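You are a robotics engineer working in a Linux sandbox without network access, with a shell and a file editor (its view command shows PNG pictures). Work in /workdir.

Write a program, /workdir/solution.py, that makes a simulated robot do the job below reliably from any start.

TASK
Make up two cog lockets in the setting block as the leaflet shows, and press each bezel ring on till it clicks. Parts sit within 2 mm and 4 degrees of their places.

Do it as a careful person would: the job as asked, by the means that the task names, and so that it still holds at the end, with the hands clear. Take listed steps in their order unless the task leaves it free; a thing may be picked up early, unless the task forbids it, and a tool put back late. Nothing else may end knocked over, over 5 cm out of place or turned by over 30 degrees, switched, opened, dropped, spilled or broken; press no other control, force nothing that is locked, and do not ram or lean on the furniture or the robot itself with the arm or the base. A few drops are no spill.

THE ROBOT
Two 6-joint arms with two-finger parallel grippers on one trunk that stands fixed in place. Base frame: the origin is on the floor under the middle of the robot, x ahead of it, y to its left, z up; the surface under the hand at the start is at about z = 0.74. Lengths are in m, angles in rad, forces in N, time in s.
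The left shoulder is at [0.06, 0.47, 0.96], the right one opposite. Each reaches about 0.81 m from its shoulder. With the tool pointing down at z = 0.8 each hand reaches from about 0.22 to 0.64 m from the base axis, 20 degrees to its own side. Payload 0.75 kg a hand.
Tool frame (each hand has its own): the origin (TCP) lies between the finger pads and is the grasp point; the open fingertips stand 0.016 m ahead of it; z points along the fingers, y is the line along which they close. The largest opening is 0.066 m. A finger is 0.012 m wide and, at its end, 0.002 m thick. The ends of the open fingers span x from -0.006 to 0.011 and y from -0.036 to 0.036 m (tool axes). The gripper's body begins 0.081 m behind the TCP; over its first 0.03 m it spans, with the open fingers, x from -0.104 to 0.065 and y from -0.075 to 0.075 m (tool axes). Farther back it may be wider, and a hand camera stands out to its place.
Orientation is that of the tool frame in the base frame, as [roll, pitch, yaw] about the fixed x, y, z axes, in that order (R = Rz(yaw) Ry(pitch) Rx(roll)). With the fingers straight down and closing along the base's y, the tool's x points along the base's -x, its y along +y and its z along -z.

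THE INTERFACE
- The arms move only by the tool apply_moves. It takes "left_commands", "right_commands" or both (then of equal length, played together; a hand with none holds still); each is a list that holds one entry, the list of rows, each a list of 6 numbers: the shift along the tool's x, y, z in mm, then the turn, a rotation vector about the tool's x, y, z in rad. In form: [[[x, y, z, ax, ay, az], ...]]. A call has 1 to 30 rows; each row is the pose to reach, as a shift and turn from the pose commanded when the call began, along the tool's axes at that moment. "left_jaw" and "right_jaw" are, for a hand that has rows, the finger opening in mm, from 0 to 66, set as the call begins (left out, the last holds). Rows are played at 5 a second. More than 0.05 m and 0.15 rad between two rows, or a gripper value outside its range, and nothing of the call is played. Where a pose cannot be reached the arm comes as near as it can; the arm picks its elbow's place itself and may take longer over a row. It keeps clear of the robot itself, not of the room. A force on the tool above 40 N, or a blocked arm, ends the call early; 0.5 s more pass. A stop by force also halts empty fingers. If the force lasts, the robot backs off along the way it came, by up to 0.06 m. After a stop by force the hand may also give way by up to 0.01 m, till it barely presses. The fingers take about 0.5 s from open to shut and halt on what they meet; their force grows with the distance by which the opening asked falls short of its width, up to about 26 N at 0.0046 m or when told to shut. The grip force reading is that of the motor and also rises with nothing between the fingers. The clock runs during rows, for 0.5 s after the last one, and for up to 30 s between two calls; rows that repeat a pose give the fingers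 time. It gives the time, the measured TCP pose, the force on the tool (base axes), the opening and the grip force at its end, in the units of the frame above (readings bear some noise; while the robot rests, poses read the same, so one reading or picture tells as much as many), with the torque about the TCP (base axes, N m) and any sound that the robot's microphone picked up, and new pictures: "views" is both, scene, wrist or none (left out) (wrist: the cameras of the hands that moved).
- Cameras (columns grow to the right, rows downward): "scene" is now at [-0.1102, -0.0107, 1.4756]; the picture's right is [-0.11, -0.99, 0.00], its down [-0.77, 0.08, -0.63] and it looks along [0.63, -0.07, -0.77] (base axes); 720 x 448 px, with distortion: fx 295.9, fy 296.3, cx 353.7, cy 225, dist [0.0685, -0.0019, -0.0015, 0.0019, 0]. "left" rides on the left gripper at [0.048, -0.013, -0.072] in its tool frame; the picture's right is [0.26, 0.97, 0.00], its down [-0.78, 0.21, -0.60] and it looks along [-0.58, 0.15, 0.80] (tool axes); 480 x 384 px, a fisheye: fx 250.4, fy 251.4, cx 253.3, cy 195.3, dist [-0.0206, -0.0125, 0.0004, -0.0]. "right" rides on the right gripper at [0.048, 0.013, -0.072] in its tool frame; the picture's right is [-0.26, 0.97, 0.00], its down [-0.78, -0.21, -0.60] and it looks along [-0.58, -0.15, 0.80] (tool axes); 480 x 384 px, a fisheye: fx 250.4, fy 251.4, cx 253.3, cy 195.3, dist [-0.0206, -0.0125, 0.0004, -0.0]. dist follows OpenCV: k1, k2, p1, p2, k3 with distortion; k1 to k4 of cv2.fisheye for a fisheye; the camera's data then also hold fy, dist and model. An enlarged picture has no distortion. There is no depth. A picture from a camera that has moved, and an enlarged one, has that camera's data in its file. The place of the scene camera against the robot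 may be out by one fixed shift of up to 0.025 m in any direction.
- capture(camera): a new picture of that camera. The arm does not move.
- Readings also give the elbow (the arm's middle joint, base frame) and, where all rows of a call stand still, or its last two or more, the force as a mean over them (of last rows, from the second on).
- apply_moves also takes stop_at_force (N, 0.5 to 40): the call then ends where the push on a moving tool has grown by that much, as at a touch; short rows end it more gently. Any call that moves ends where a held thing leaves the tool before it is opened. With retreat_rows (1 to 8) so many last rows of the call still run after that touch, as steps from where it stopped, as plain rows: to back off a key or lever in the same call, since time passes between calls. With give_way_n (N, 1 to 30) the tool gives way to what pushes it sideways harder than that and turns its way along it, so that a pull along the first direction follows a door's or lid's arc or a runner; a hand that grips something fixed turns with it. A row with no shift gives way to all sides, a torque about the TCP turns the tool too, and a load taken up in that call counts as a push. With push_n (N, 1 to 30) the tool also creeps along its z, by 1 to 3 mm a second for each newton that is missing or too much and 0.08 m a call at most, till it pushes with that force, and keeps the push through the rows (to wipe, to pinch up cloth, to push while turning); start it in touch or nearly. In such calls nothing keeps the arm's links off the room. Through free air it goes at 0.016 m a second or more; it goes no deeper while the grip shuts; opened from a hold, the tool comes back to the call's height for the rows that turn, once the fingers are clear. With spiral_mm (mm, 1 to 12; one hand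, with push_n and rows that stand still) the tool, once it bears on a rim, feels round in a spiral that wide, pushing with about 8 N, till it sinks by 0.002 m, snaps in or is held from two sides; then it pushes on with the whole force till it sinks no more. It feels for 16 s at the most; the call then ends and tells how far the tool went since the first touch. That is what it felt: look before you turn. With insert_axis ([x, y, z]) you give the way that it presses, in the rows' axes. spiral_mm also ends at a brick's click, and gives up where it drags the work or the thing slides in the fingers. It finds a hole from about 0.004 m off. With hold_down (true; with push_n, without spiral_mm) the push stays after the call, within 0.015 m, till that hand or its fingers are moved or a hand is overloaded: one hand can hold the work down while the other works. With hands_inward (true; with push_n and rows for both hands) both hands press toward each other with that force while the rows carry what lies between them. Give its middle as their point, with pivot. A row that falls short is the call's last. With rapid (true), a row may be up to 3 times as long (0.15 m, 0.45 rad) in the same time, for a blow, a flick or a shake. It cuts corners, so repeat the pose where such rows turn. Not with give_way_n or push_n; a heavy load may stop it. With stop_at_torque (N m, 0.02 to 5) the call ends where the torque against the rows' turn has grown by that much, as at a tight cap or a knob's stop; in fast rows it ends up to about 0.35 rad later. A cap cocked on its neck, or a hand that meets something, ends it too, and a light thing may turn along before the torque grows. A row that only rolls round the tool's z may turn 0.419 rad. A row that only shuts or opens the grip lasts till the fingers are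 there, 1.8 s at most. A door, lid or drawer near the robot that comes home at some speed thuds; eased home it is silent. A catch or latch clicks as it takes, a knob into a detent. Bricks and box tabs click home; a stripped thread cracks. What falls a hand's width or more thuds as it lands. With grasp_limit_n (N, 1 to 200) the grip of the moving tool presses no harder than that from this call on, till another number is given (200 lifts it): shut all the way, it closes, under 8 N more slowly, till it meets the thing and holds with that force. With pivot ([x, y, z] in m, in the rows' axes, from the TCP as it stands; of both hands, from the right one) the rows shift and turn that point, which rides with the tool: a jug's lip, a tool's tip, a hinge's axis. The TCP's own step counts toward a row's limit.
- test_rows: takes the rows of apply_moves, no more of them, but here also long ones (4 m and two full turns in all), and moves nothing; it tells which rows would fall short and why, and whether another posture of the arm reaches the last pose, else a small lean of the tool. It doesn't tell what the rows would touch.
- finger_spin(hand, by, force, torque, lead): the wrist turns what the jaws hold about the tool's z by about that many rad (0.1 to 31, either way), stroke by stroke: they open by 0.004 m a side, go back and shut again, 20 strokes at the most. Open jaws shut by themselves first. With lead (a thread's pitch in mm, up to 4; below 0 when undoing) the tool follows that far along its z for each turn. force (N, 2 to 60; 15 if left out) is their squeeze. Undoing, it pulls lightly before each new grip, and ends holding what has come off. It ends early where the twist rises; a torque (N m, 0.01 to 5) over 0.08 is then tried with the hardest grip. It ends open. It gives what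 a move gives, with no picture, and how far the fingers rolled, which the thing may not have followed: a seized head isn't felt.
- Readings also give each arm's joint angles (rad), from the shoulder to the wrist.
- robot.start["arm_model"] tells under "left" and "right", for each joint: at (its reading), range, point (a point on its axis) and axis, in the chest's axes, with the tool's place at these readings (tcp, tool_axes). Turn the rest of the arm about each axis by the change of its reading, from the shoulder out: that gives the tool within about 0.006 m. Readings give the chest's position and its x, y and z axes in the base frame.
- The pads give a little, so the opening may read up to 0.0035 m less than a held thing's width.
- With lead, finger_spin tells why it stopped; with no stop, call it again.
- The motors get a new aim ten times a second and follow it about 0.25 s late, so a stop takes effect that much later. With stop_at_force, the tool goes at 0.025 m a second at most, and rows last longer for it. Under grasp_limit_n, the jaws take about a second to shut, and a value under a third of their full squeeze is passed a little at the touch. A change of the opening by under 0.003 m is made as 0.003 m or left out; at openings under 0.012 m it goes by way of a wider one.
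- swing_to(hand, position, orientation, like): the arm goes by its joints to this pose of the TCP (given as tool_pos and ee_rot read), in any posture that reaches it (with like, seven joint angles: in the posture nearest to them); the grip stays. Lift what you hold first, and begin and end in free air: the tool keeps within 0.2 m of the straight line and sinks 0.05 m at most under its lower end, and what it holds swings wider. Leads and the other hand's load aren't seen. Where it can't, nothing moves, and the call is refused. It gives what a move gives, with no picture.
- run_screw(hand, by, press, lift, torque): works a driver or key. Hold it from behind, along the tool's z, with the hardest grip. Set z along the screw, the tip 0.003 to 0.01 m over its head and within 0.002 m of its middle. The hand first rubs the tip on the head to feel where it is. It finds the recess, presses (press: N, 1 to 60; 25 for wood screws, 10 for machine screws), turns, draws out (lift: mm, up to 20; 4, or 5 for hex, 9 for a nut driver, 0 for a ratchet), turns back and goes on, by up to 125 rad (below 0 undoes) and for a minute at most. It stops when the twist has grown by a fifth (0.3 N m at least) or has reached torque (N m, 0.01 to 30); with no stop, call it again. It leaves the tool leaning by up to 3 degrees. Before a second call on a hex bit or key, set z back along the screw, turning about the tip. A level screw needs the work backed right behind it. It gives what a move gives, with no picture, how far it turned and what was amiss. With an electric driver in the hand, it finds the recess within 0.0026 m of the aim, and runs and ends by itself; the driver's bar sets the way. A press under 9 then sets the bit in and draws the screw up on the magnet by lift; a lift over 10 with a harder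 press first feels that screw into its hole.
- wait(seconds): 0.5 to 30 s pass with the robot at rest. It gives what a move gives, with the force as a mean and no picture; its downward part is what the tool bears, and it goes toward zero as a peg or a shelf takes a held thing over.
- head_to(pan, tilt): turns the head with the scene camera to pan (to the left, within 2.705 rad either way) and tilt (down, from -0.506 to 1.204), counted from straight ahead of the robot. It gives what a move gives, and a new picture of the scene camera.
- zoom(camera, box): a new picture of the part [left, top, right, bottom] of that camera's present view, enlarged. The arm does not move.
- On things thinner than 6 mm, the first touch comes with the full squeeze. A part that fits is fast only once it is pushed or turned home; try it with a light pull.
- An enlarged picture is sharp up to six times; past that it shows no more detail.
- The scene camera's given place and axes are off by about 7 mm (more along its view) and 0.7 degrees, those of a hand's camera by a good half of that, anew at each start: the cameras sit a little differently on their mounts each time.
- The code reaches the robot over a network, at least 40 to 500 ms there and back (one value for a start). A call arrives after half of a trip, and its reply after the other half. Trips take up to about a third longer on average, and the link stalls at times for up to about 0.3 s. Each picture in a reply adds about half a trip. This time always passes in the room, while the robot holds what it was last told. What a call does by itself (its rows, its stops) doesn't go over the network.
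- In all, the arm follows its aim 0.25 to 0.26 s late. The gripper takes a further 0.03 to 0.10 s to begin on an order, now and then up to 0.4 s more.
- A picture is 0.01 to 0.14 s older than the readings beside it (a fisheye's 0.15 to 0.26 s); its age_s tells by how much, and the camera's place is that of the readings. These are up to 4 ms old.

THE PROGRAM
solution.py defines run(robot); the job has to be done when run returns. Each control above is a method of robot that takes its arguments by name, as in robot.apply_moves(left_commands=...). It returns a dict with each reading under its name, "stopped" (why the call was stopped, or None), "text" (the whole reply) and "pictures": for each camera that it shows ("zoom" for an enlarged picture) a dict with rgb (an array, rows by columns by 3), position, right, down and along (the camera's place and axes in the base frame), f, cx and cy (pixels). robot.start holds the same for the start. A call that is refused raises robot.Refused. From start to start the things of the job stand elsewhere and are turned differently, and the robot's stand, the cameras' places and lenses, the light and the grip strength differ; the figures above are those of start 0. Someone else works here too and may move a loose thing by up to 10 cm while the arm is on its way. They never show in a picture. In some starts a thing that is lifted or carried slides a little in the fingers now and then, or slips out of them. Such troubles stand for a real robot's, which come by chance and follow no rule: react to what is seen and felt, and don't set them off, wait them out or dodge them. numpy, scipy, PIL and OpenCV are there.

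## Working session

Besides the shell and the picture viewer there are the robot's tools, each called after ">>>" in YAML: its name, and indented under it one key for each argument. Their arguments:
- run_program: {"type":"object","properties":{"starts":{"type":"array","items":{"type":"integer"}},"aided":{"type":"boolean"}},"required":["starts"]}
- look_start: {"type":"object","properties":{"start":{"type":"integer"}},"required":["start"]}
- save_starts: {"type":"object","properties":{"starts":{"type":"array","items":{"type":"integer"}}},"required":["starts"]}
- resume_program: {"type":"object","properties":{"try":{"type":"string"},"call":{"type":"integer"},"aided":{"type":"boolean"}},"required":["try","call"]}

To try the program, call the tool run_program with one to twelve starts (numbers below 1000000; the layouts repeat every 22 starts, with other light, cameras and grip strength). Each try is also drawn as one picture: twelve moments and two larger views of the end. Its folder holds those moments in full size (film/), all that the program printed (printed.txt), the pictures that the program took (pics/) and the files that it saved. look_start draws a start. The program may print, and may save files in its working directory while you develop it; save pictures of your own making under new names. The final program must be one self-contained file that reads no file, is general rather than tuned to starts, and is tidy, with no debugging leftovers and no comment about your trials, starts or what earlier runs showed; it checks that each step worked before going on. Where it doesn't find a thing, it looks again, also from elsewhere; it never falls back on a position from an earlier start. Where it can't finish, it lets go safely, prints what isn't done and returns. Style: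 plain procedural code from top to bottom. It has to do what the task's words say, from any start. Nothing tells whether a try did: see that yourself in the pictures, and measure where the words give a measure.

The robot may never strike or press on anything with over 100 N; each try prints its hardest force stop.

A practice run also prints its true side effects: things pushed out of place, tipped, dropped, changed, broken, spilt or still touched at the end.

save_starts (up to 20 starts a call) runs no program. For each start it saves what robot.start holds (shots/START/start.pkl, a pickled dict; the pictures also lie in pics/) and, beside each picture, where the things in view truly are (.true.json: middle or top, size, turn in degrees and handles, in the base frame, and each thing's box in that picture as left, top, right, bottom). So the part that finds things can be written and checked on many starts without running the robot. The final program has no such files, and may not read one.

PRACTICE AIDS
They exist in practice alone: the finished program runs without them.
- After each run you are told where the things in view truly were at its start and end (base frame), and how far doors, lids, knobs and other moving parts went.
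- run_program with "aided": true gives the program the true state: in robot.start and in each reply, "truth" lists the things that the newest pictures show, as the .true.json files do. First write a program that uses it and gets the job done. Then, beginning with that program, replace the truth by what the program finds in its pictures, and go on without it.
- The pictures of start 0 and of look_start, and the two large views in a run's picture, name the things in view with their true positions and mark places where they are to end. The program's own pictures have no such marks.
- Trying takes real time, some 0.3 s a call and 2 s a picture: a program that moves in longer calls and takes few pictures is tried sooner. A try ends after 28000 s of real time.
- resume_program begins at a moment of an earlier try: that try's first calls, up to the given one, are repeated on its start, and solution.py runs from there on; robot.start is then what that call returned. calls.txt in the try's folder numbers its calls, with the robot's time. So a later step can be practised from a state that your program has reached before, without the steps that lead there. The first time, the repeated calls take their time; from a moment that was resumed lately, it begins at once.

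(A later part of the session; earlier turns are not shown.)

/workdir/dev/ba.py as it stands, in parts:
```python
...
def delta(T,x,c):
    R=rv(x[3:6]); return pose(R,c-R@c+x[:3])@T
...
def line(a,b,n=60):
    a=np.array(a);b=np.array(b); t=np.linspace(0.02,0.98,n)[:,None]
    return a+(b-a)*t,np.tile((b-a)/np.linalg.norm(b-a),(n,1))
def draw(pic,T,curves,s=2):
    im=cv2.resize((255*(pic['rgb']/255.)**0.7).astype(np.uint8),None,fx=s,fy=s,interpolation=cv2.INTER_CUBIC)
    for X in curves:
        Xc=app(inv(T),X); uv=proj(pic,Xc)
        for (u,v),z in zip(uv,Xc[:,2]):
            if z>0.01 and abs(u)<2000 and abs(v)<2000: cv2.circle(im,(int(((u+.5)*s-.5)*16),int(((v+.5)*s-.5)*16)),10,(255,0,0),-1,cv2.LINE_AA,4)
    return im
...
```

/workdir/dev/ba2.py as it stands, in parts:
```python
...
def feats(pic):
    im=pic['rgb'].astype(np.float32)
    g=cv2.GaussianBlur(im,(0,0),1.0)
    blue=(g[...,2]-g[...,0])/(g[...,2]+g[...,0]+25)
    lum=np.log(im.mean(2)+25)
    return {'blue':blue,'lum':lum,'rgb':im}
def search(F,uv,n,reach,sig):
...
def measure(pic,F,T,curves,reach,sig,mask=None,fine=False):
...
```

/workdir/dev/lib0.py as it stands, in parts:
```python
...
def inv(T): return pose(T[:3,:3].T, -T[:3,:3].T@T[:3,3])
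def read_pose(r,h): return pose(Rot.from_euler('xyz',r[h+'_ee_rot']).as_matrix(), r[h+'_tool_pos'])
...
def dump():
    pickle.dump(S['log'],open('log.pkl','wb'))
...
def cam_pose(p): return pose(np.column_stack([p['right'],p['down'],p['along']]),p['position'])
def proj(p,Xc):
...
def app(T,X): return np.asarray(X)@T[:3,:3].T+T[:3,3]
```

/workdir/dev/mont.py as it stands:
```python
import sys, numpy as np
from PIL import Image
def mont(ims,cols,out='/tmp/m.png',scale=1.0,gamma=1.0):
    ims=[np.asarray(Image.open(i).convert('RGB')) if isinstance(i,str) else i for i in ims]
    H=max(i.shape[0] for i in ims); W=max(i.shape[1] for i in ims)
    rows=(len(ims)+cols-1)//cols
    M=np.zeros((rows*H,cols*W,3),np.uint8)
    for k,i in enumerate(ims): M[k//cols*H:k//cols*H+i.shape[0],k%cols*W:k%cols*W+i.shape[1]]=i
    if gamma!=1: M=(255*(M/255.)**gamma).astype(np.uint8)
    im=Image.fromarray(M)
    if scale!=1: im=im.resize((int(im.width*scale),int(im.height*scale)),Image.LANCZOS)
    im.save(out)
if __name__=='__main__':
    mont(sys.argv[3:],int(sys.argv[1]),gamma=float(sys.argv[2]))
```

>>> run_program:
  starts: [0,1,2,4]

```text
start 0: the program ran to its end; ended at 29 s after 18 calls; force stops 0; side effects: none; picture: runs/006_start0/film.png
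truly, at the start (base frame, m): locket case middle [0.471, 0.045, 0.765], turned -90.0 degrees; finished brass disc middle [0.467, 0.125, 0.761], turned -90.0 degrees; copper cog middle [0.579, -0.035, 0.762], turned -90.0 degrees; domed lens middle [0.562, 0.045, 0.765], turned -90.0 degrees; locket case middle [0.471, -0.245, 0.765], turned -90.0 degrees; finished brass disc middle [0.467, -0.325, 0.761], turned -90.0 degrees; copper cog middle [0.579, -0.165, 0.762], turned -90.0 degrees; domed lens middle [0.562, -0.245, 0.765], turned -90.0 degrees; bezel ring middle [0.562, 0.128, 0.764], turned -90.0 degrees; bezel ring middle [0.562, -0.328, 0.764], turned -90.0 degrees; setting block middle [0.482, -0.1, 0.762], turned -90.0 degrees; blue job board middle [0.517, -0.1, 0.752], turned -90.0 degrees; locket leaflet middle [0.768, -0.165, 0.873], turned -95.0 degrees
truly, at the end (base frame, m): locket case middle [0.471, 0.045, 0.765], turned -90.0 degrees; finished brass disc middle [0.467, 0.125, 0.761], turned -90.0 degrees; copper cog middle [0.579, -0.035, 0.762], turned -90.0 degrees; locket case middle [0.471, -0.245, 0.765], turned -90.0 degrees; finished brass disc middle [0.467, -0.325, 0.761], turned -90.0 degrees; copper cog middle [0.579, -0.165, 0.762], turned -90.0 degrees; bezel ring middle [0.562, 0.128, 0.764], turned -90.0 degrees; bezel ring middle [0.562, -0.328, 0.764], turned -90.0 degrees; setting block middle [0.482, -0.1, 0.762], turned -90.0 degrees; blue job board middle [0.517, -0.1, 0.752], turned -90.0 degrees; pendant box middle [0.372, -0.71, 0.749], turned -86.0 degrees; locket leaflet middle [0.768, -0.165, 0.873], turned -95.0 degrees
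jaw t 9.9 q [0.541 0.02  2.268 0.062 0.697 2.828] cmd-q mrad [-5.5  5.6 11.1  2.5 -3.8 -9.9] dp [2.8 3.4 4.5] F [0.7, 1.2, 3.5] w 0.0661 fkerr [-1.6 -0.6  0.7  0.8  0.6 -2.7]
jaw t 11.9 q [0.542 0.021 2.269 0.062 0.693 2.83 ] cmd-q mrad [ -5.9   5.3   9.5   2.    0.2 -11.8] dp [2.8 3.6 4.1] F [3.2, 2.7, 1.2] w 0.0451 fkerr [-1.2 -0.3  0.4  1.3 -0.4 -0.8]
jaw t 13.9 q [0.542 0.022 2.269 0.073 0.694 2.823] cmd-q mrad [-5.8  4.2  9.5 -8.6 -1.  -4.6] dp [1.9 4.6 3.8] F [0.6, 0.5, 2.0] w 0.0249 fkerr [-1.3  0.7 -1.7  0.9  0.8 -1.1]
jaw t 24.3 q [0.674 0.212 2.004 0.073 0.768 2.823] cmd-q mrad [  0.5   7.8   1.1 -15.2   4.3   9.3] dp [ 0.5 -2.8  3.6] F [0.5, 0.8, 2.5] w 0.0661 fkerr [-0.2  0.6 -0.4  0.8 -1.5 -3.2]
jaw t 26.4 q [0.674 0.214 2.003 0.067 0.77  2.826] cmd-q mrad [ 0.6  5.6  1.3 -9.3  2.4  6.2] dp [ 0.6 -1.8  2.7] F [-1.0, 2.1, 1.3] w 0.0451 fkerr [-0.3  0.8 -0.6  0.9  0.4 -0. ]
jaw t 28.4 q [0.673 0.214 2.004 0.07  0.77  2.825] cmd-q mrad [  1.    5.2   1.1 -11.9   2.5   7.6] dp [ 0.4 -1.9  2.5] F [0.2, 1.2, 2.6] w 0.0249 fkerr [-0.7 -0.8 -0.3  1.5  0.4 -1.4]

start 1: the program ran to its end; ended at 38 s after 19 calls; force stops 0; side effects: none; picture: runs/006_start1/film.png
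truly, at the start (base frame, m): locket case middle [0.471, 0.045, 0.765], turned -90.0 degrees; finished brass disc middle [0.467, 0.125, 0.761], turned -90.0 degrees; copper cog middle [0.579, -0.035, 0.762], turned -90.0 degrees; locket case middle [0.471, -0.245, 0.765], turned -90.0 degrees; finished brass disc middle [0.467, -0.325, 0.761], turned -90.0 degrees; copper cog middle [0.579, -0.165, 0.762], turned -90.0 degrees; domed lens middle [0.562, -0.245, 0.765], turned -90.0 degrees; bezel ring middle [0.562, 0.128, 0.764], turned -90.0 degrees; bezel ring middle [0.562, -0.328, 0.764], turned -90.0 degrees; setting block middle [0.482, -0.1, 0.762], turned -90.0 degrees; blue job board middle [0.517, -0.1, 0.752], turned -90.0 degrees
truly, at the end (base frame, m): locket case middle [0.471, 0.045, 0.765], turned -90.0 degrees; finished brass disc middle [0.467, 0.125, 0.761], turned -90.0 degrees; copper cog middle [0.579, -0.035, 0.762], turned -90.0 degrees; domed lens middle [0.562, 0.045, 0.765], turned -90.0 degrees; locket case middle [0.471, -0.245, 0.765], turned -90.0 degrees; finished brass disc middle [0.467, -0.325, 0.761], turned -90.0 degrees; copper cog middle [0.579, -0.165, 0.762], turned -90.0 degrees; bezel ring middle [0.562, 0.128, 0.764], turned -90.0 degrees; bezel ring middle [0.562, -0.328, 0.764], turned -90.0 degrees; setting block middle [0.482, -0.1, 0.762], turned -90.0 degrees; blue job board middle [0.517, -0.1, 0.752], turned -90.0 degrees; pendant box middle [0.372, -0.71, 0.749], turned -86.0 degrees; wax tin middle [0.462, -0.71, 0.748], turned -90.0 degrees
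jaw t 11.5 q [0.537 0.018 2.269 0.068 0.701 2.818] cmd-q mrad [-1.2  8.   9.1 -3.9 -7.7  1.2] dp [2.  2.3 4.7] F [-0.5, -0.5, 3.7] w 0.066 fkerr [-0.7  0.9 -1.9  0.   3.  -1.1]
jaw t 14.4 q [0.537 0.018 2.271 0.07  0.697 2.816] cmd-q mrad [-0.5  7.4  7.4 -5.5 -3.6  3.2] dp [2.1 2.3 4.2] F [1.2, 1.1, 2.9] w 0.045 fkerr [-1.4 -0.5 -1.2  1.7  1.8 -3.1]
jaw t 17.4 q [0.537 0.019 2.272 0.07  0.695 2.816] cmd-q mrad [-0.5  7.1  6.1 -5.7 -1.9  3.3] dp [1.9 2.2 3.8] F [1.6, 1.2, 1.3] w 0.025 fkerr [-1.3 -0.1  0.1  1.8  0.2 -3.3]
jaw t 31.4 q [0.674 0.213 1.991 0.065 0.782 2.834] cmd-q mrad [ 0.4  6.9 13.  -7.3 -9.2 -2.9] dp [ 2.4 -3.1  6. ] F [0.5, -0.9, 3.6] w 0.066 fkerr [-0.4  2.1 -0.1 -0.1  0.3 -1.7]
jaw t 34.3 q [0.674 0.213 1.993 0.071 0.781 2.825] cmd-q mrad [ -0.3   7.1  11.  -13.   -7.5   6.5] dp [ 1.4 -3.7  5.6] F [-0.2, 0.0, 3.5] w 0.045 fkerr [ 0.4 -0.1 -0.  -1.3 -1.3 -1.1]
jaw t 37.3 q [0.674 0.214 1.994 0.062 0.774 2.831] cmd-q mrad [ 0.3  6.3 10.1 -4.6 -0.8  0.2] dp [ 3.  -3.1  5.2] F [2.4, 0.4, 3.1] w 0.025 fkerr [-0.2  0.7 -1.1 -0.7 -1.1  0.3]

start 2: the program ran to its end; ended at 34 s after 19 calls; force stops 0; side effects: none; picture: runs/006_start2/film.png
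truly, at the start (base frame, m): locket case middle [0.471, 0.045, 0.765], turned -90.0 degrees; finished brass disc middle [0.467, 0.125, 0.761], turned -90.0 degrees; copper cog middle [0.579, -0.035, 0.762], turned -90.0 degrees; locket case middle [0.471, -0.245, 0.765], turned -90.0 degrees; finished brass disc middle [0.467, -0.325, 0.761], turned -90.0 degrees; copper cog middle [0.579, -0.165, 0.762], turned -90.0 degrees; domed lens middle [0.562, -0.245, 0.765], turned -90.0 degrees; bezel ring middle [0.562, 0.128, 0.764], turned -90.0 degrees; bezel ring middle [0.562, -0.328, 0.764], turned -90.0 degrees; setting block middle [0.482, -0.1, 0.762], turned -90.0 degrees; blue job board middle [0.517, -0.1, 0.752], turned -90.0 degrees
truly, at the end (base frame, m): locket case middle [0.471, 0.045, 0.765], turned -90.0 degrees; finished brass disc middle [0.467, 0.125, 0.761], turned -90.0 degrees; copper cog middle [0.579, -0.035, 0.762], turned -90.0 degrees; locket case middle [0.471, -0.245, 0.765], turned -90.0 degrees; finished brass disc middle [0.467, -0.325, 0.761], turned -90.0 degrees; copper cog middle [0.579, -0.165, 0.762], turned -90.0 degrees; domed lens middle [0.562, -0.245, 0.765], turned -90.0 degrees; bezel ring middle [0.562, 0.128, 0.764], turned -90.0 degrees; bezel ring middle [0.562, -0.328, 0.764], turned -90.0 degrees; setting block middle [0.482, -0.1, 0.762], turned -90.0 degrees; blue job board middle [0.517, -0.1, 0.752], turned -90.0 degrees; pendant box middle [0.372, -0.71, 0.749], turned -86.0 degrees; wax tin middle [0.462, -0.71, 0.748], turned -90.0 degrees
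jaw t 12.3 q [0.536 0.017 2.273 0.072 0.689 2.818] cmd-q mrad [ 0.5  9.1  5.1 -7.9  3.9  0.1] dp [2.8 2.6 4.4] F [1.0, 1.3, 4.1] w 0.066 fkerr [-0.4 -0.3 -0.7 -0.1  0.4 -1.6]
jaw t 14.7 q [0.536 0.02  2.273 0.072 0.698 2.815] cmd-q mrad [ 0.3  5.5  4.9 -7.6 -4.8  3.8] dp [0.9 1.6 2.9] F [-2.8, -1.5, 2.6] w 0.045 fkerr [-0.2  1.3 -0.5 -0.4  2.1 -2.3]
jaw t 17.2 q [0.535 0.02  2.275 0.076 0.696 2.814] cmd-q mrad [  0.7   5.9   3.6 -12.5  -2.8   5. ] dp [0.6 2.  2.8] F [0.8, 0.8, 2.6] w 0.025 fkerr [-0.6 -1.1  0.8  1.5  0.1 -3.5]
jaw t 28.4 q [0.676 0.208 2.    0.065 0.775 2.83 ] cmd-q mrad [-1.4 11.9  4.6 -7.6 -1.6  2.6] dp [ 1.  -2.9  5.9] F [0.0, -0.8, 3.2] w 0.066 fkerr [ 1.2 -0.3 -0.3 -1.  -0.2  3. ]
jaw t 30.9 q [0.675 0.208 2.002 0.059 0.771 2.829] cmd-q mrad [-0.  11.7  1.9 -2.   2.6  4. ] dp [ 1.7 -1.7  5.2] F [-1.3, 0.6, 2.5] w 0.045 fkerr [-0.2 -0.1  0.3  0.4  0.7 -0.4]
jaw t 33.5 q [0.675 0.209 2.003 0.059 0.769 2.828] cmd-q mrad [-0.  10.7  1.4 -2.1  4.1  4.2] dp [ 1.7 -1.7  4.7] F [1.5, -1.6, 2.5] w 0.025 fkerr [-0.2 -0.1 -1.1  0.5  1.1 -0.5]

start 4: the program ran to its end; ended at 33 s after 19 calls; force stops 0; side effects: none; picture: runs/006_start4/film.png
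truly, at the start (base frame, m): locket case middle [0.471, 0.045, 0.765], turned -90.0 degrees; finished brass disc middle [0.467, 0.125, 0.761], turned -90.0 degrees; copper cog middle [0.579, -0.035, 0.762], turned -90.0 degrees; domed lens middle [0.562, 0.045, 0.765], turned -90.0 degrees; locket case middle [0.471, -0.245, 0.765], turned -90.0 degrees; finished brass disc middle [0.467, -0.325, 0.761], turned -90.0 degrees; copper cog middle [0.579, -0.165, 0.762], turned -90.0 degrees; domed lens middle [0.562, -0.245, 0.765], turned -90.0 degrees; bezel ring middle [0.562, 0.128, 0.764], turned -90.0 degrees; bezel ring middle [0.562, -0.328, 0.764], turned -90.0 degrees; setting block middle [0.482, -0.1, 0.762], turned -90.0 degrees; blue job board middle [0.517, -0.1, 0.752], turned -90.0 degrees
truly, at the end (base frame, m): locket case middle [0.471, 0.045, 0.765], turned -90.0 degrees; finished brass disc middle [0.467, 0.125, 0.761], turned -90.0 degrees; copper cog middle [0.579, -0.035, 0.762], turned -90.0 degrees; domed lens middle [0.562, 0.045, 0.765], turned -90.0 degrees; locket case middle [0.471, -0.245, 0.765], turned -90.0 degrees; finished brass disc middle [0.467, -0.325, 0.761], turned -90.0 degrees; copper cog middle [0.579, -0.165, 0.762], turned -90.0 degrees; bezel ring middle [0.562, 0.128, 0.764], turned -90.0 degrees; bezel ring middle [0.562, -0.328, 0.764], turned -90.0 degrees; setting block middle [0.482, -0.1, 0.762], turned -90.0 degrees; blue job board middle [0.517, -0.1, 0.752], turned -90.0 degrees; pendant box middle [0.372, -0.71, 0.749], turned -86.0 degrees; wax tin middle [0.462, -0.71, 0.748], turned -90.0 degrees
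jaw t 11.9 q [0.529 0.013 2.274 0.064 0.694 2.823] cmd-q mrad [ 7.1 11.9  4.3 -0.4  0.4 -4.2] dp [ 3.7 -0.4  4.9] F [0.7, 0.4, 2.9] w 0.066 fkerr [ 0.4 -0.5  0.  -0.6  0.5  1.2]
jaw t 14.2 q [0.534 0.015 2.275 0.06  0.692 2.824] cmd-q mrad [ 2.5 10.4  3.4  4.3  1.7 -5.3] dp [3.  0.2 4.2] F [0.3, -2.0, 2.4] w 0.0451 fkerr [-0.  -1.   0.9  1.8 -0.8 -1.7]
jaw t 16.4 q [0.535 0.015 2.277 0.058 0.688 2.827] cmd-q mrad [ 1.4 10.2  1.5  6.4  6.3 -8. ] dp [3.1 0.3 3.8] F [1.6, 0.5, 2.5] w 0.025 fkerr [ 1.1 -0.8  0.8 -0.4 -0.4  3. ]
jaw t 27.5 q [0.678 0.208 2.001 0.062 0.772 2.835] cmd-q mrad [-3.9 10.8  3.8 -4.   1.2 -3.3] dp [ 0.8 -3.3  5.3] F [0.1, -0.2, 2.6] w 0.066 fkerr [ 1.4 -0.3  1.2 -1.4  1.3  1.5]
jaw t 29.8 q [0.678 0.208 2.004 0.066 0.768 2.83 ] cmd-q mrad [-3.  10.8  0.6 -8.5  5.5  1.9] dp [ 0.4 -3.3  4.6] F [0.8, -1.9, 3.3] w 0.0451 fkerr [ 0.5 -1.3  0.4  1.1 -2.  -0.7]
jaw t 32.1 q [0.678 0.209 2.003 0.061 0.773 2.832] cmd-q mrad [-3.6  9.7  1.8 -3.5  0.2 -0.3] dp [ 0.1 -2.5  4.3] F [-2.1, 1.2, 1.5] w 0.025 fkerr [ 1.1 -0.3 -0.8 -2.   2.3  3.5]
```

```bash
cd /workdir; d=$(ls -d runs/* | tail -1); echo $d; python3 dev/mont.py 3 0.55 $(ls $d/pics/*_zoom.png)
```

```text
runs/006_start4
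```

View /tmp/m.png

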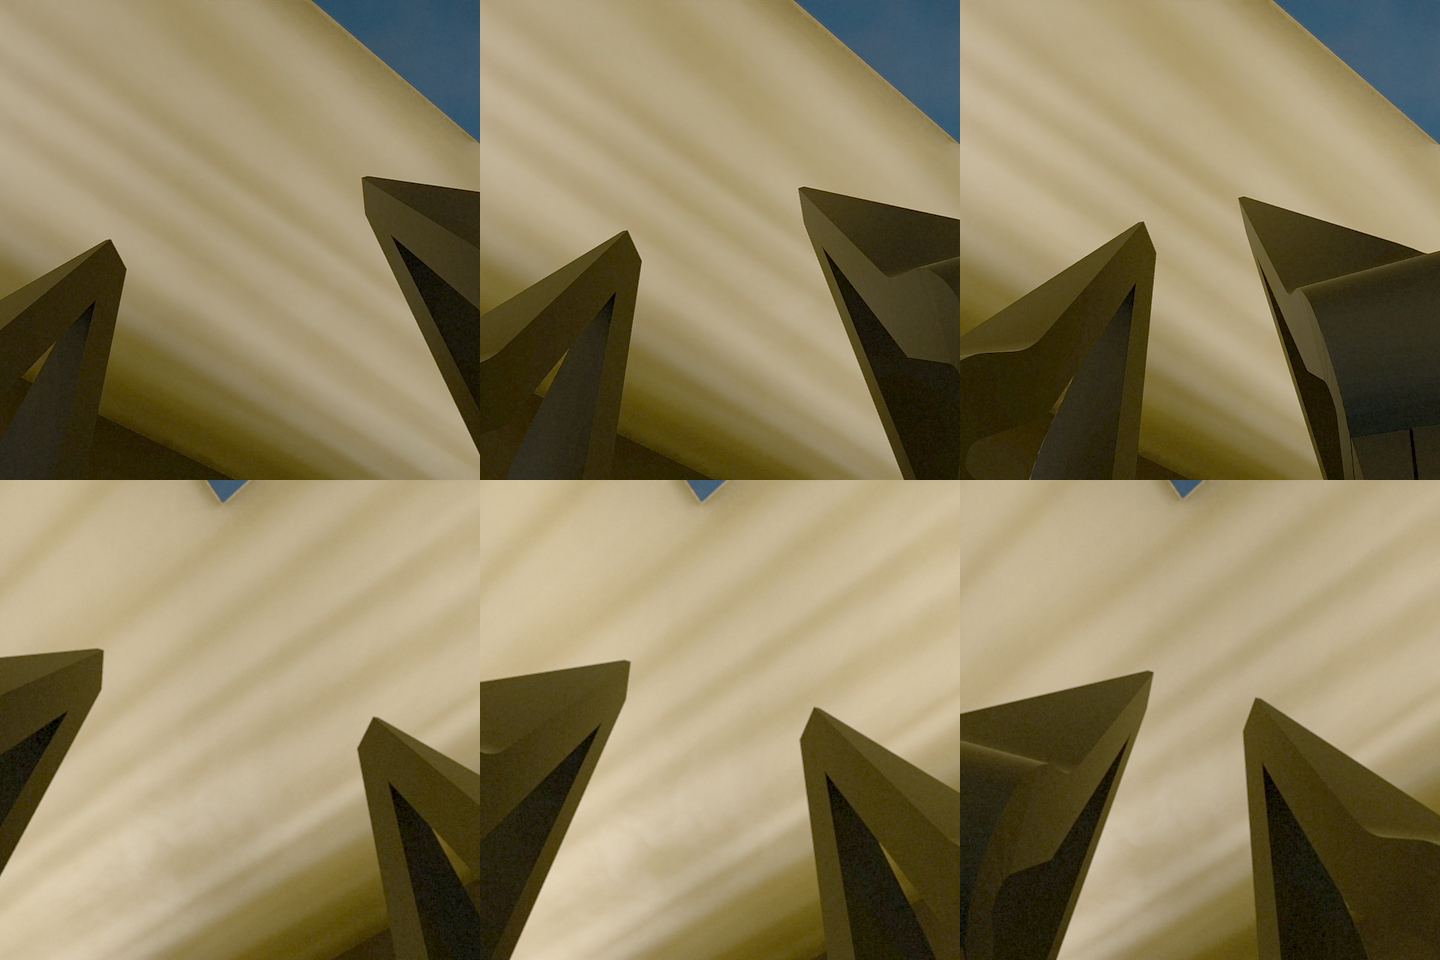

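```bash
cd /workdir/dev; cat > fing.py <<'EOF'
from ba2 import *
import glob
def mount_nominal(r,h,p): return inv(read_pose(r,h))@cam_pose(p)
data=[]
for d in sorted(glob.glob('/workdir/runs/006_*')):
    L=pickle.load(open(d+'/log.pkl','rb'))
    for i,(t,r,c) in enumerate(L):
        if t=='f':
            h=list(r['pictures'])[0]
            data.append((d[-1]+h,h,r[h+'_grip_width'],L[i+1][1]['pictures']['zoom'],mount_nominal(r,h,r['pictures'][h])))
for d in data[::3]: print(d[0],d[4][:3,3]*1000,d[4][:3,:3].T.ravel())
def curves(g,w):
    C=[]
    for s in(1,-1):
        A=np.array([g['xa'],s*(w/2+g['ya']),g['za']]); Bp=np.array([g['xb'],s*(w/2+g['yb']),g['zb']]); A2=A+[0,s*g['t'],0]
        C.append((len(C),line(A*.85+Bp*.15,Bp*.85+A*.15,15),'lum',-s))
        d2=np.array([g['dx2'],s*g['dy2'],-1]); d3=np.array([g['dx3'],s*g['dy3'],-1])
        C.append((len(C),line(Bp+d2*.002,Bp+d2*.035,30),'lum',-s))
        C.append((len(C),line(A2+d3*.022,A2+d3*.002,25),'lum',-s))
    return C
if __name__=='__main__':
    pts={66:{-1:[(111,239),(126,268),(99,415),(0,329)],1:[(362,177),(366,213),(480,460),(480,191)]},45:{-1:[(147,231),(161,261),(138,432),(0,330)],1:[(319,188),(323,222),(425,480),(480,219)]},25:{-1:[(183,222),(196,252),(180,452),(0,332)],1:[(279,198),(284,229),(362,480),(465,253)]}}
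    D=[d for d in data if d[0]=='4right']
    def f(x):
        M=D[0][4].copy(); M[:3,3]+=x[:3]; out=[]
        for d,w in zip(D,(66,45,25)):
            for s in(1,-1):
                A=np.array([x[3],s*(d[2]/2+x[4]),.016]); Bp=np.array([-x[3],s*(d[2]/2+x[5]),.016+x[6]])
                uv=proj(d[3],app(inv(M),[A,Bp,Bp+np.array([x[7],s*x[8],-1])*.03,A+[0,s*.001,0]+np.array([x[9],s*x[10],-1])*.02,A+[0,s*.001,0]]))
                P=np.array(pts[w][s],float); out+=list((uv[:2]-P[:2]).ravel())
                for a,b,p in((uv[1],uv[2],P[2]),(uv[4],uv[3],P[3])):
                    t=(b-a)/np.linalg.norm(b-a); out.append(t[0]*(p-a)[1]-t[1]*(p-a)[0])
        return np.array(out)
    s=least_squares(f,[0,0,0,.006,0,0,0,0,0,.3,.3]); print(s.x[:7]*1000,s.x[7:],s.fun)
    x=s.x
    g=dict(xa=x[3],xb=-x[3],ya=x[4],yb=x[5],za=.016,zb=.016+x[6],t=.001,dx2=x[7],dy2=x[8],dx3=x[9],dy3=x[10])
    ids=sorted(set(d[0] for d in data)); X={k:np.zeros(6) for k in ids}; FE=[feats(d[3]) for d in data]
    tipc=np.array([0,0,.016]); keys=['ya','yb','zb','t','dx2','dy2','dx3','dy3','xa']
    for it,(reach,sc) in enumerate([(35,10),(25,5),(10,2),(4,.5),(3,.3),(3,.3)]):
        obs=[measure(d[3],F,delta(d[4],X[d[0]],d[4][:3,3]),curves(g,d[2]),reach,1.0,None,it>3) for d,F in zip(data,FE)]
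        def unpack(v):
            gg=dict(g)
            if it>2:
                for k,u in zip(keys,v): gg[k]=u
                gg['xb']=-gg['xa']
            return gg,{k:v[len(keys)+6*i:][:6] for i,k in enumerate(ids)}
        def f(v):
            gg,XX=unpack(v); out=[]
            for d,M in zip(data,obs):
                C=curves(gg,d[2]); P=np.vstack([C[m[0]][1][0][m[1]] for m in M]); U=np.vstack([m[2] for m in M]); N=np.vstack([m[3] for m in M])
                r=((proj(d[3],app(inv(delta(d[4],XX[d[0]],d[4][:3,3])),P))-U)*N).sum(1)
                out.append(np.sign(r)*sc*np.sqrt(np.log1p((r/sc)**2)))
            for k in ids: out.append(XX[k][3:]/.005*sc*(1 if it>2 else 10))
            return np.concatenate(out)
        v=np.r_[[g[k] for k in keys],np.concatenate([X[k] for k in ids])]
        s=least_squares(f,v,x_scale='jac',max_nfev=8); g,X=unpack(s.x)
        print(np.median(np.abs(s.fun)),{k:round(float(v),5) for k,v in g.items()})
    for k in ids: print(k,X[k][:3]*1000,np.degrees(X[k][3:]))
    mont([draw(d[3],delta(d[4],X[d[0]],d[4][:3,3]),[c[1][0] for c in curves(g,d[2])],1) for d in data[:6]],3)
EOF
time python3 fing.py
```

```text
0right [ 49.067  13.118 -72.793] [-0.256  0.967  0.    -0.776 -0.206 -0.597 -0.577 -0.153  0.802]
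0left [ 47.403 -13.293 -72.248] [ 0.257  0.966  0.001 -0.775  0.207 -0.598 -0.578  0.153  0.802]
1right [ 47.981  11.956 -72.892] [-0.257  0.966 -0.002 -0.776 -0.208 -0.596 -0.576 -0.152  0.803]
1left [ 48.759 -12.035 -72.326] [ 0.255  0.967 -0.    -0.777  0.205 -0.595 -0.575  0.152  0.804]
2right [ 47.809  12.063 -72.701] [-0.255  0.967 -0.001 -0.776 -0.205 -0.597 -0.577 -0.152  0.802]
2left [ 48.624 -12.448 -72.279] [ 0.258  0.966 -0.    -0.776  0.207 -0.597 -0.576  0.154  0.803]
4right [ 48.342  13.051 -71.854] [-0.257  0.967  0.001 -0.775 -0.205 -0.597 -0.577 -0.154  0.802]
4left [ 48.048 -13.621 -72.347] [ 0.255  0.967 -0.001 -0.776  0.204 -0.597 -0.577  0.154  0.802]
[ 2.058  3.833 -9.814  4.213  0.453 -0.194 -1.933] [-0.394  0.104  0.097  0.651] [  0.077   1.576  -1.546  -0.104   0.16   -5.184   0.747   0.172  -0.434  -0.324  -0.246 -17.243   0.706   0.833   0.393   0.312  -1.653  -2.423   0.782  -0.551  -0.217  -1.399   0.118  -2.496
   1.177   0.401   1.049   2.105   1.217   5.458   0.437  -0.182  -0.399  -0.384  -0.479  13.329]
11.39561087081416 {'xa': 0.00421, 'xb': -0.00421, 'ya': 0.00045, 'yb': -0.00019, 'za': 0.016, 'zb': 0.01407, 't': 0.001, 'dx2': -0.3941, 'dy2': 0.10437, 'dx3': 0.09746, 'dy3': 0.65052}
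5.6937869423477965 {'xa': 0.00421, 'xb': -0.00421, 'ya': 0.00045, 'yb': -0.00019, 'za': 0.016, 'zb': 0.01407, 't': 0.001, 'dx2': -0.3941, 'dy2': 0.10437, 'dx3': 0.09746, 'dy3': 0.65052}
2.4500275161653717 {'xa': 0.00421, 'xb': -0.00421, 'ya': 0.00045, 'yb': -0.00019, 'za': 0.016, 'zb': 0.01407, 't': 0.001, 'dx2': -0.3941, 'dy2': 0.10437, 'dx3': 0.09746, 'dy3': 0.65052}
0.7839433492669025 {'xa': 0.00472, 'xb': -0.00472, 'ya': 0.00075, 'yb': -0.00018, 'za': 0.016, 'zb': 0.0138, 't': -0.00066, 'dx2': -0.35433, 'dy2': 0.09463, 'dx3': 0.04186, 'dy3': 0.7369}
0.5016197553476052 {'xa': 0.00463, 'xb': -0.00463, 'ya': 0.00087, 'yb': -0.00012, 'za': 0.016, 'zb': 0.01384, 't': -0.00086, 'dx2': -0.33982, 'dy2': 0.08688, 'dx3': 0.05831, 'dy3': 0.71069}
0.5015040320014854 {'xa': 0.00413, 'xb': -0.00413, 'ya': 0.00084, 'yb': -0.00018, 'za': 0.016, 'zb': 0.01279, 't': 0.00036, 'dx2': -0.36057, 'dy2': 0.09414, 'dx3': 0.1399, 'dy3': 0.54819}
0left [-3.339  2.242 12.892] [0.685 0.061 0.176]
0right [-3.447 -0.331 12.807] [ 0.297 -0.451 -0.578]
1left [-3.675  3.004 14.378] [0.433 0.241 0.185]
1right [-1.857  1.317  8.861] [1.104 0.639 1.176]
2left [-5.261  0.454 16.325] [-0.834 -0.435 -0.05 ]
2right [-1.822 -0.048  9.793] [ 0.777 -0.011  1.115]
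4left [-0.837  0.828 11.889] [ 0.1   -0.208 -0.125]
4right [-1.203 -0.276 12.77 ] [ 0.403  0.192 -0.064]
real	0m12.473s
user	0m16.976s
sys	0m0.116s
```

View /tmp/m.png

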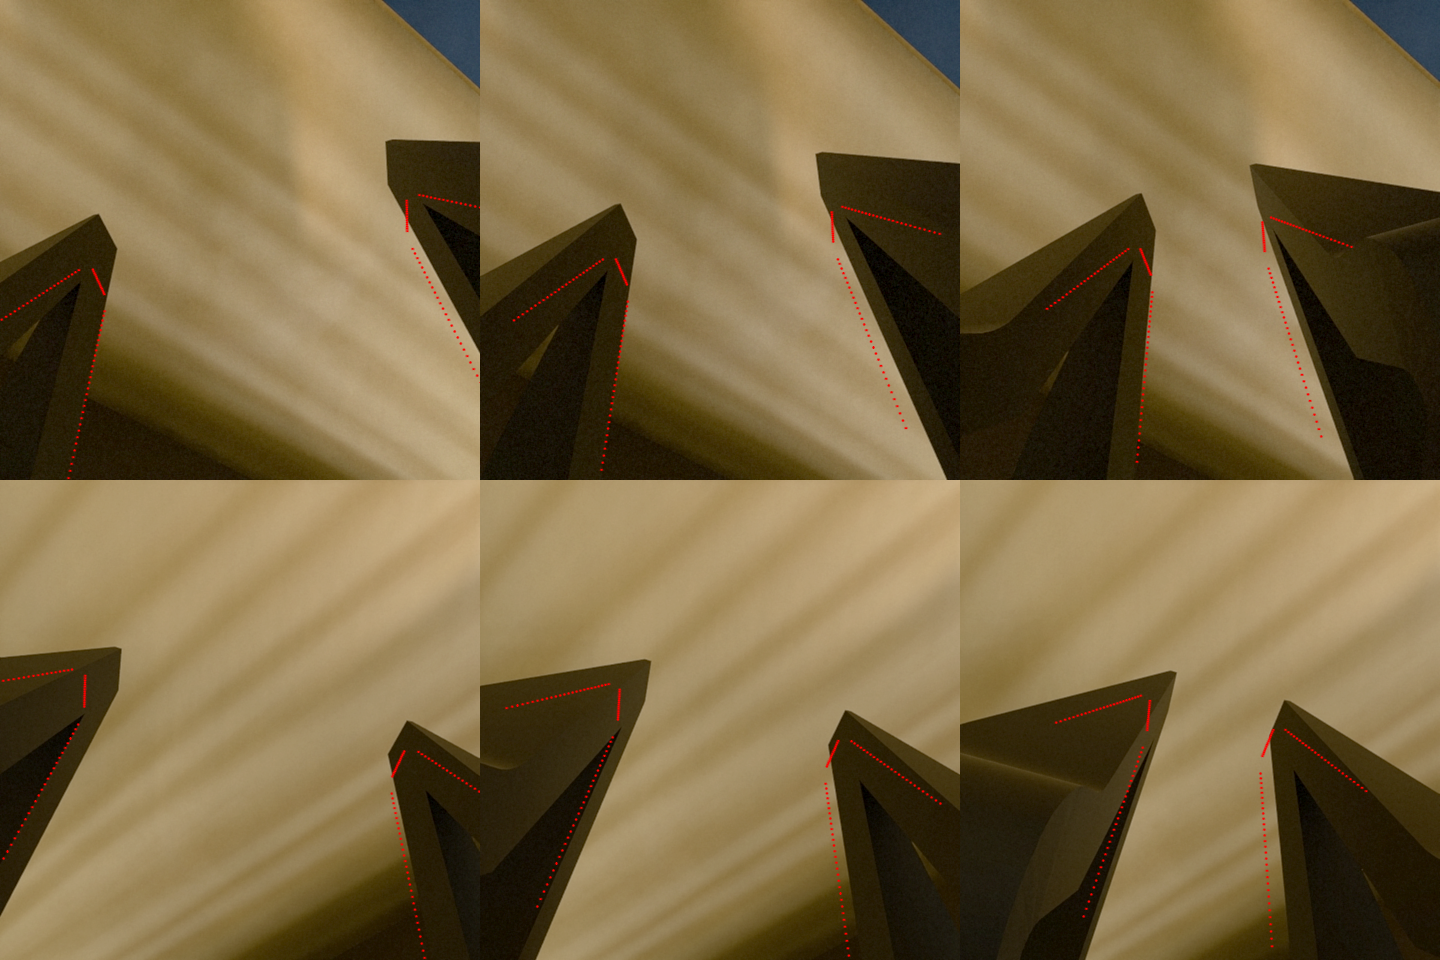

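```bash
cd /workdir/dev; cat > fing2.py <<'EOF'
from fing import *
def outline(d):
    pic=d[3]; L=np.log(pic['rgb'].astype(np.float32).mean(2)+10)
    g=cv2.GaussianBlur(L,(0,0),1)
    bg=np.percentile(g[100:300],80); fg=np.percentile(g[250:400],10)
    m=(g<bg-0.55*(bg-fg)).astype(np.uint8); m[:100]=0; m[350:]=0
    m=cv2.morphologyEx(m,cv2.MORPH_OPEN,np.ones((2,2)))
    cs=sorted(cv2.findContours(m,cv2.RETR_EXTERNAL,cv2.CHAIN_APPROX_NONE)[0],key=cv2.contourArea)[-2:]
    cs=sorted(cs,key=lambda c:c[:,0,0].mean()); out={}
    F=feats(pic)
    for s,c in zip((-1,1),cs):
        c=c[:,0].astype(float)
        a=c[np.argmax(-c[:,1]-s*0.6*c[:,0])]
        inner=c[(c[:,1]>a[1]+20)&(c[:,1]<a[1]+110)&(np.abs(c[:,0]-a[0])<70)]
        ys=np.unique(inner[:,1]); xs=np.array([(-s)*((-s)*inner[inner[:,1]==y,0]).max() for y in ys])
        e=np.array([xs[-1],ys[-1]]); t=(e-a)/np.linalg.norm(e-a); dist=np.abs(t[0]*(ys-a[1])-t[1]*(xs-a[0])); b=np.array([xs[dist.argmax()],ys[dist.argmax()]])
        top=c[np.abs(c[:,0]-(a[0]+s*70))<1]; dd=top[top[:,1].argmin()]
        lines=[]
        for p,q,lo,hi in((a,b,.2,.8),(b,e,.1,1),(a,dd,.12,1)):
            P=p+(q-p)*np.linspace(lo,hi,30)[:,None]; t=(q-p)/np.linalg.norm(q-p); n=np.tile([-t[1],t[0]],(30,1))
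            off,_=search(F['rgb'],P,n,4,.8); P=P+n*off[:,None]
            lines.append(P)
        out[s]=lines
    return out
def hl(P):
    v=cv2.fitLine(P.astype(np.float32),cv2.DIST_HUBER,0.3,.01,.01).ravel(); return np.array([-v[1],v[0],v[1]*v[2]-v[0]*v[3]],float)
def isect(a,b): x=np.cross(a,b); return x[:2]/x[2]
O=[outline(d) for d in data]
for k in range(0,len(data),3):
    res=[]
    for s in(-1,1):
        for nm,(i,j) in(('A',(0,2)),('B',(0,1))):
            A=[];b=[]
            for d,o in zip(data[k:k+3],O[k:k+3]):
                uv=isect(hl(o[s][i]),hl(o[s][j])); p=d[3]; r=data[k][4][:3,:3]@np.array([(uv[0]-p['cx'])/p['f'],(uv[1]-p['cy'])/p['f'],1]); r/=np.linalg.norm(r)
                Q=np.eye(3)-np.outer(r,r); A.append(Q); b.append(Q@(data[k][4][:3,3]-[0,s*d[2]/2,0]))
            X,rs,_,_=np.linalg.lstsq(np.vstack(A),np.concatenate(b),rcond=None); res.append(f'{s}{nm} {np.round(X*1000,1)} {np.sqrt(rs[0])*1000:.2f}')
    print(data[k][0],' | '.join(res))
pickle.dump(O,open('/tmp/outl.pkl','wb'))
EOF
time python3 fing2.py | tail -8
```

```text
0right -1A [14.6  0.8 15.5] 0.34 | -1B [ 4.4  0.7 15.9] 0.06 | 1A [15.6  0.4 14. ] 0.31 | 1B [-9.5  6.1 43.4] 3.15
0left -1A [13.4  3.8  4.3] 1.19 | -1B [-7.   0.6 24.2] 2.16 | 1A [ 8.9  2.4 12.7] 0.16 | 1B [-1.4  2.3 12.4] 0.10
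1right -1A [ 8.9  1.6 18.4] 0.21 | -1B [-0.   2.1 16.6] 1.23 | 1A [ 9.8  1.1 16. ] 0.48 | 1B [-10.3   5.2  35.8] 3.12
1left -1A [12.2  1.6 10. ] 0.35 | -1B [-6.1 -1.3 24.9] 2.16 | 1A [11.1  1.2 11.3] 0.13 | 1B [ 0.7  1.2 11.2] 0.01
2right -1A [ 6.   0.3 24. ] 0.01 | -1B [-4.2  0.2 24. ] 0.07 | 1A [ 7.5 -0.3 21.5] 0.45 | 1B [-19.3   5.3  51.1] 3.22
2left -1A [12.   0.1  9. ] 0.37 | -1B [-1.5 -1.7 17. ] 3.63 | 1A [11.4 -0.4 10.1] 0.02 | 1B [ 1.  -0.4 10.1] 0.06
4right -1A [ 3.6 -3.7 24.2] 0.08 | -1B [-6.7 -3.7 24.1] 0.06 | 1A [ 5.  -4.1 22.5] 0.35 | 1B [-0.4 -3.5  7.9] 8.63
4left -1A [ 6.1 -2.8 18.5] 0.12 | -1B [-4.4 -2.7 18.4] 0.06 | 1A [ 5.6 -2.9 18.7] 0.15 | 1B [-4.8 -2.9 18.4] 0.06
real	0m0.799s
user	0m0.868s
sys	0m0.112s
```

```bash
cd /workdir/dev; cat > fing3.py <<'EOF'
from fing import *
O=pickle.load(open('/tmp/outl.pkl','rb'))
ids=[d[0] for d in data[::3]]
tri={'0right':(4.4,.7,15.9),'0left':(-1.4,2.3,12.4),'1right':(-1.4,1.6,18.4),'1left':(.7,1.2,11.2),'2right':(-4.2,.2,24),'2left':(1,-.4,10.1),'4right':(-6.7,-3.7,24.1),'4left':(-4.8,-2.9,18.4)}
X={k:np.r_[np.array([-.0008,0,.016])-np.array(tri[k])/1000,0,0,0] for k in ids}
g=dict(xa=.0095,xb=-.0008,ya=0,yb=0,za=.016,zb=.016,t=.001,dx2=-.39,dy2=0,dx3=.1,dy3=.5)
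keys=['ya','yb','zb','t','dx2','dy2','dx3','dy3','xa']
def unpack(v):
    gg=dict(g)
    for k,u in zip(keys,v): gg[k]=u
    return gg,{k:v[len(keys)+6*i:][:6] for i,k in enumerate(ids)}
def f0(v):
    gg,XX=unpack(v); out=[]
    for d,o in zip(data,O):
        C=curves(gg,d[2]); Ti=inv(delta(d[4],XX[d[0]],d[4][:3,3]))
        for s,k0 in((1,0),(-1,3)):
            near=(s==1)==(d[1]=='right')
            for j in range(3):
                if near and j<2 and d[2]<0.05: continue
                uv=proj(d[3],app(Ti,C[k0+j][1][0][[0,-1]])); t=(uv[1]-uv[0])/np.linalg.norm(uv[1]-uv[0]); P=o[s][j]-uv[0]
                out.append(t[0]*P[:,1]-t[1]*P[:,0])
    for k in ids: out.append(XX[k][3:]/.005)
    return np.concatenate(out)
v=np.r_[[g[k] for k in keys],np.concatenate([X[k] for k in ids])]
s=least_squares(f0,v,x_scale='jac',max_nfev=10); s=least_squares(f0,s.x,x_scale='jac',max_nfev=25,loss='soft_l1',f_scale=.3); g,X=unpack(s.x)
print(np.median(np.abs(s.fun)),np.percentile(np.abs(s.fun),95),{k:round(float(v),5) for k,v in g.items()})
for k in ids: print(k,X[k][:3]*1000,np.degrees(X[k][3:]))
mont([draw(d[3],delta(d[4],X[d[0]],d[4][:3,3]),[c[1][0] for c in curves(g,d[2])],2)[200:700,100:900] for d in data[:6:2]+data[-3:-2]],2)
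EOF
time python3 fing3.py | tail -9
```

```text
0.26860177779525596 1.2460735488816879 {'xa': 0.00879, 'xb': -0.0008, 'ya': 6e-05, 'yb': -0.00017, 'za': 0.016, 'zb': 0.01545, 't': 0.00163, 'dx2': -0.37896, 'dy2': 0.10838, 'dx3': 0.20579, 'dy3': 0.44486}
0right [-4.075 -0.59   0.504] [ 0.028 -0.791  0.098]
0left [-0.311 -2.865  2.955] [-0.029  0.321 -0.413]
1right [ 1.555 -2.396 -2.268] [-0.156 -0.504 -0.749]
1left [-1.849 -1.577  4.374] [-0.067  0.037 -0.236]
2right [ 2.785 -0.26  -8.515] [ 0.007  0.224 -0.119]
2left [-2.177  0.247  5.116] [-0.07   0.131  0.266]
4right [ 6.328  3.049 -8.668] [-0.34 -0.13 -0.17]
4left [ 2.871  1.137 -2.599] [-0.647  0.35  -0.689]
real	0m5.414s
user	0m6.649s
sys	0m0.124s
```

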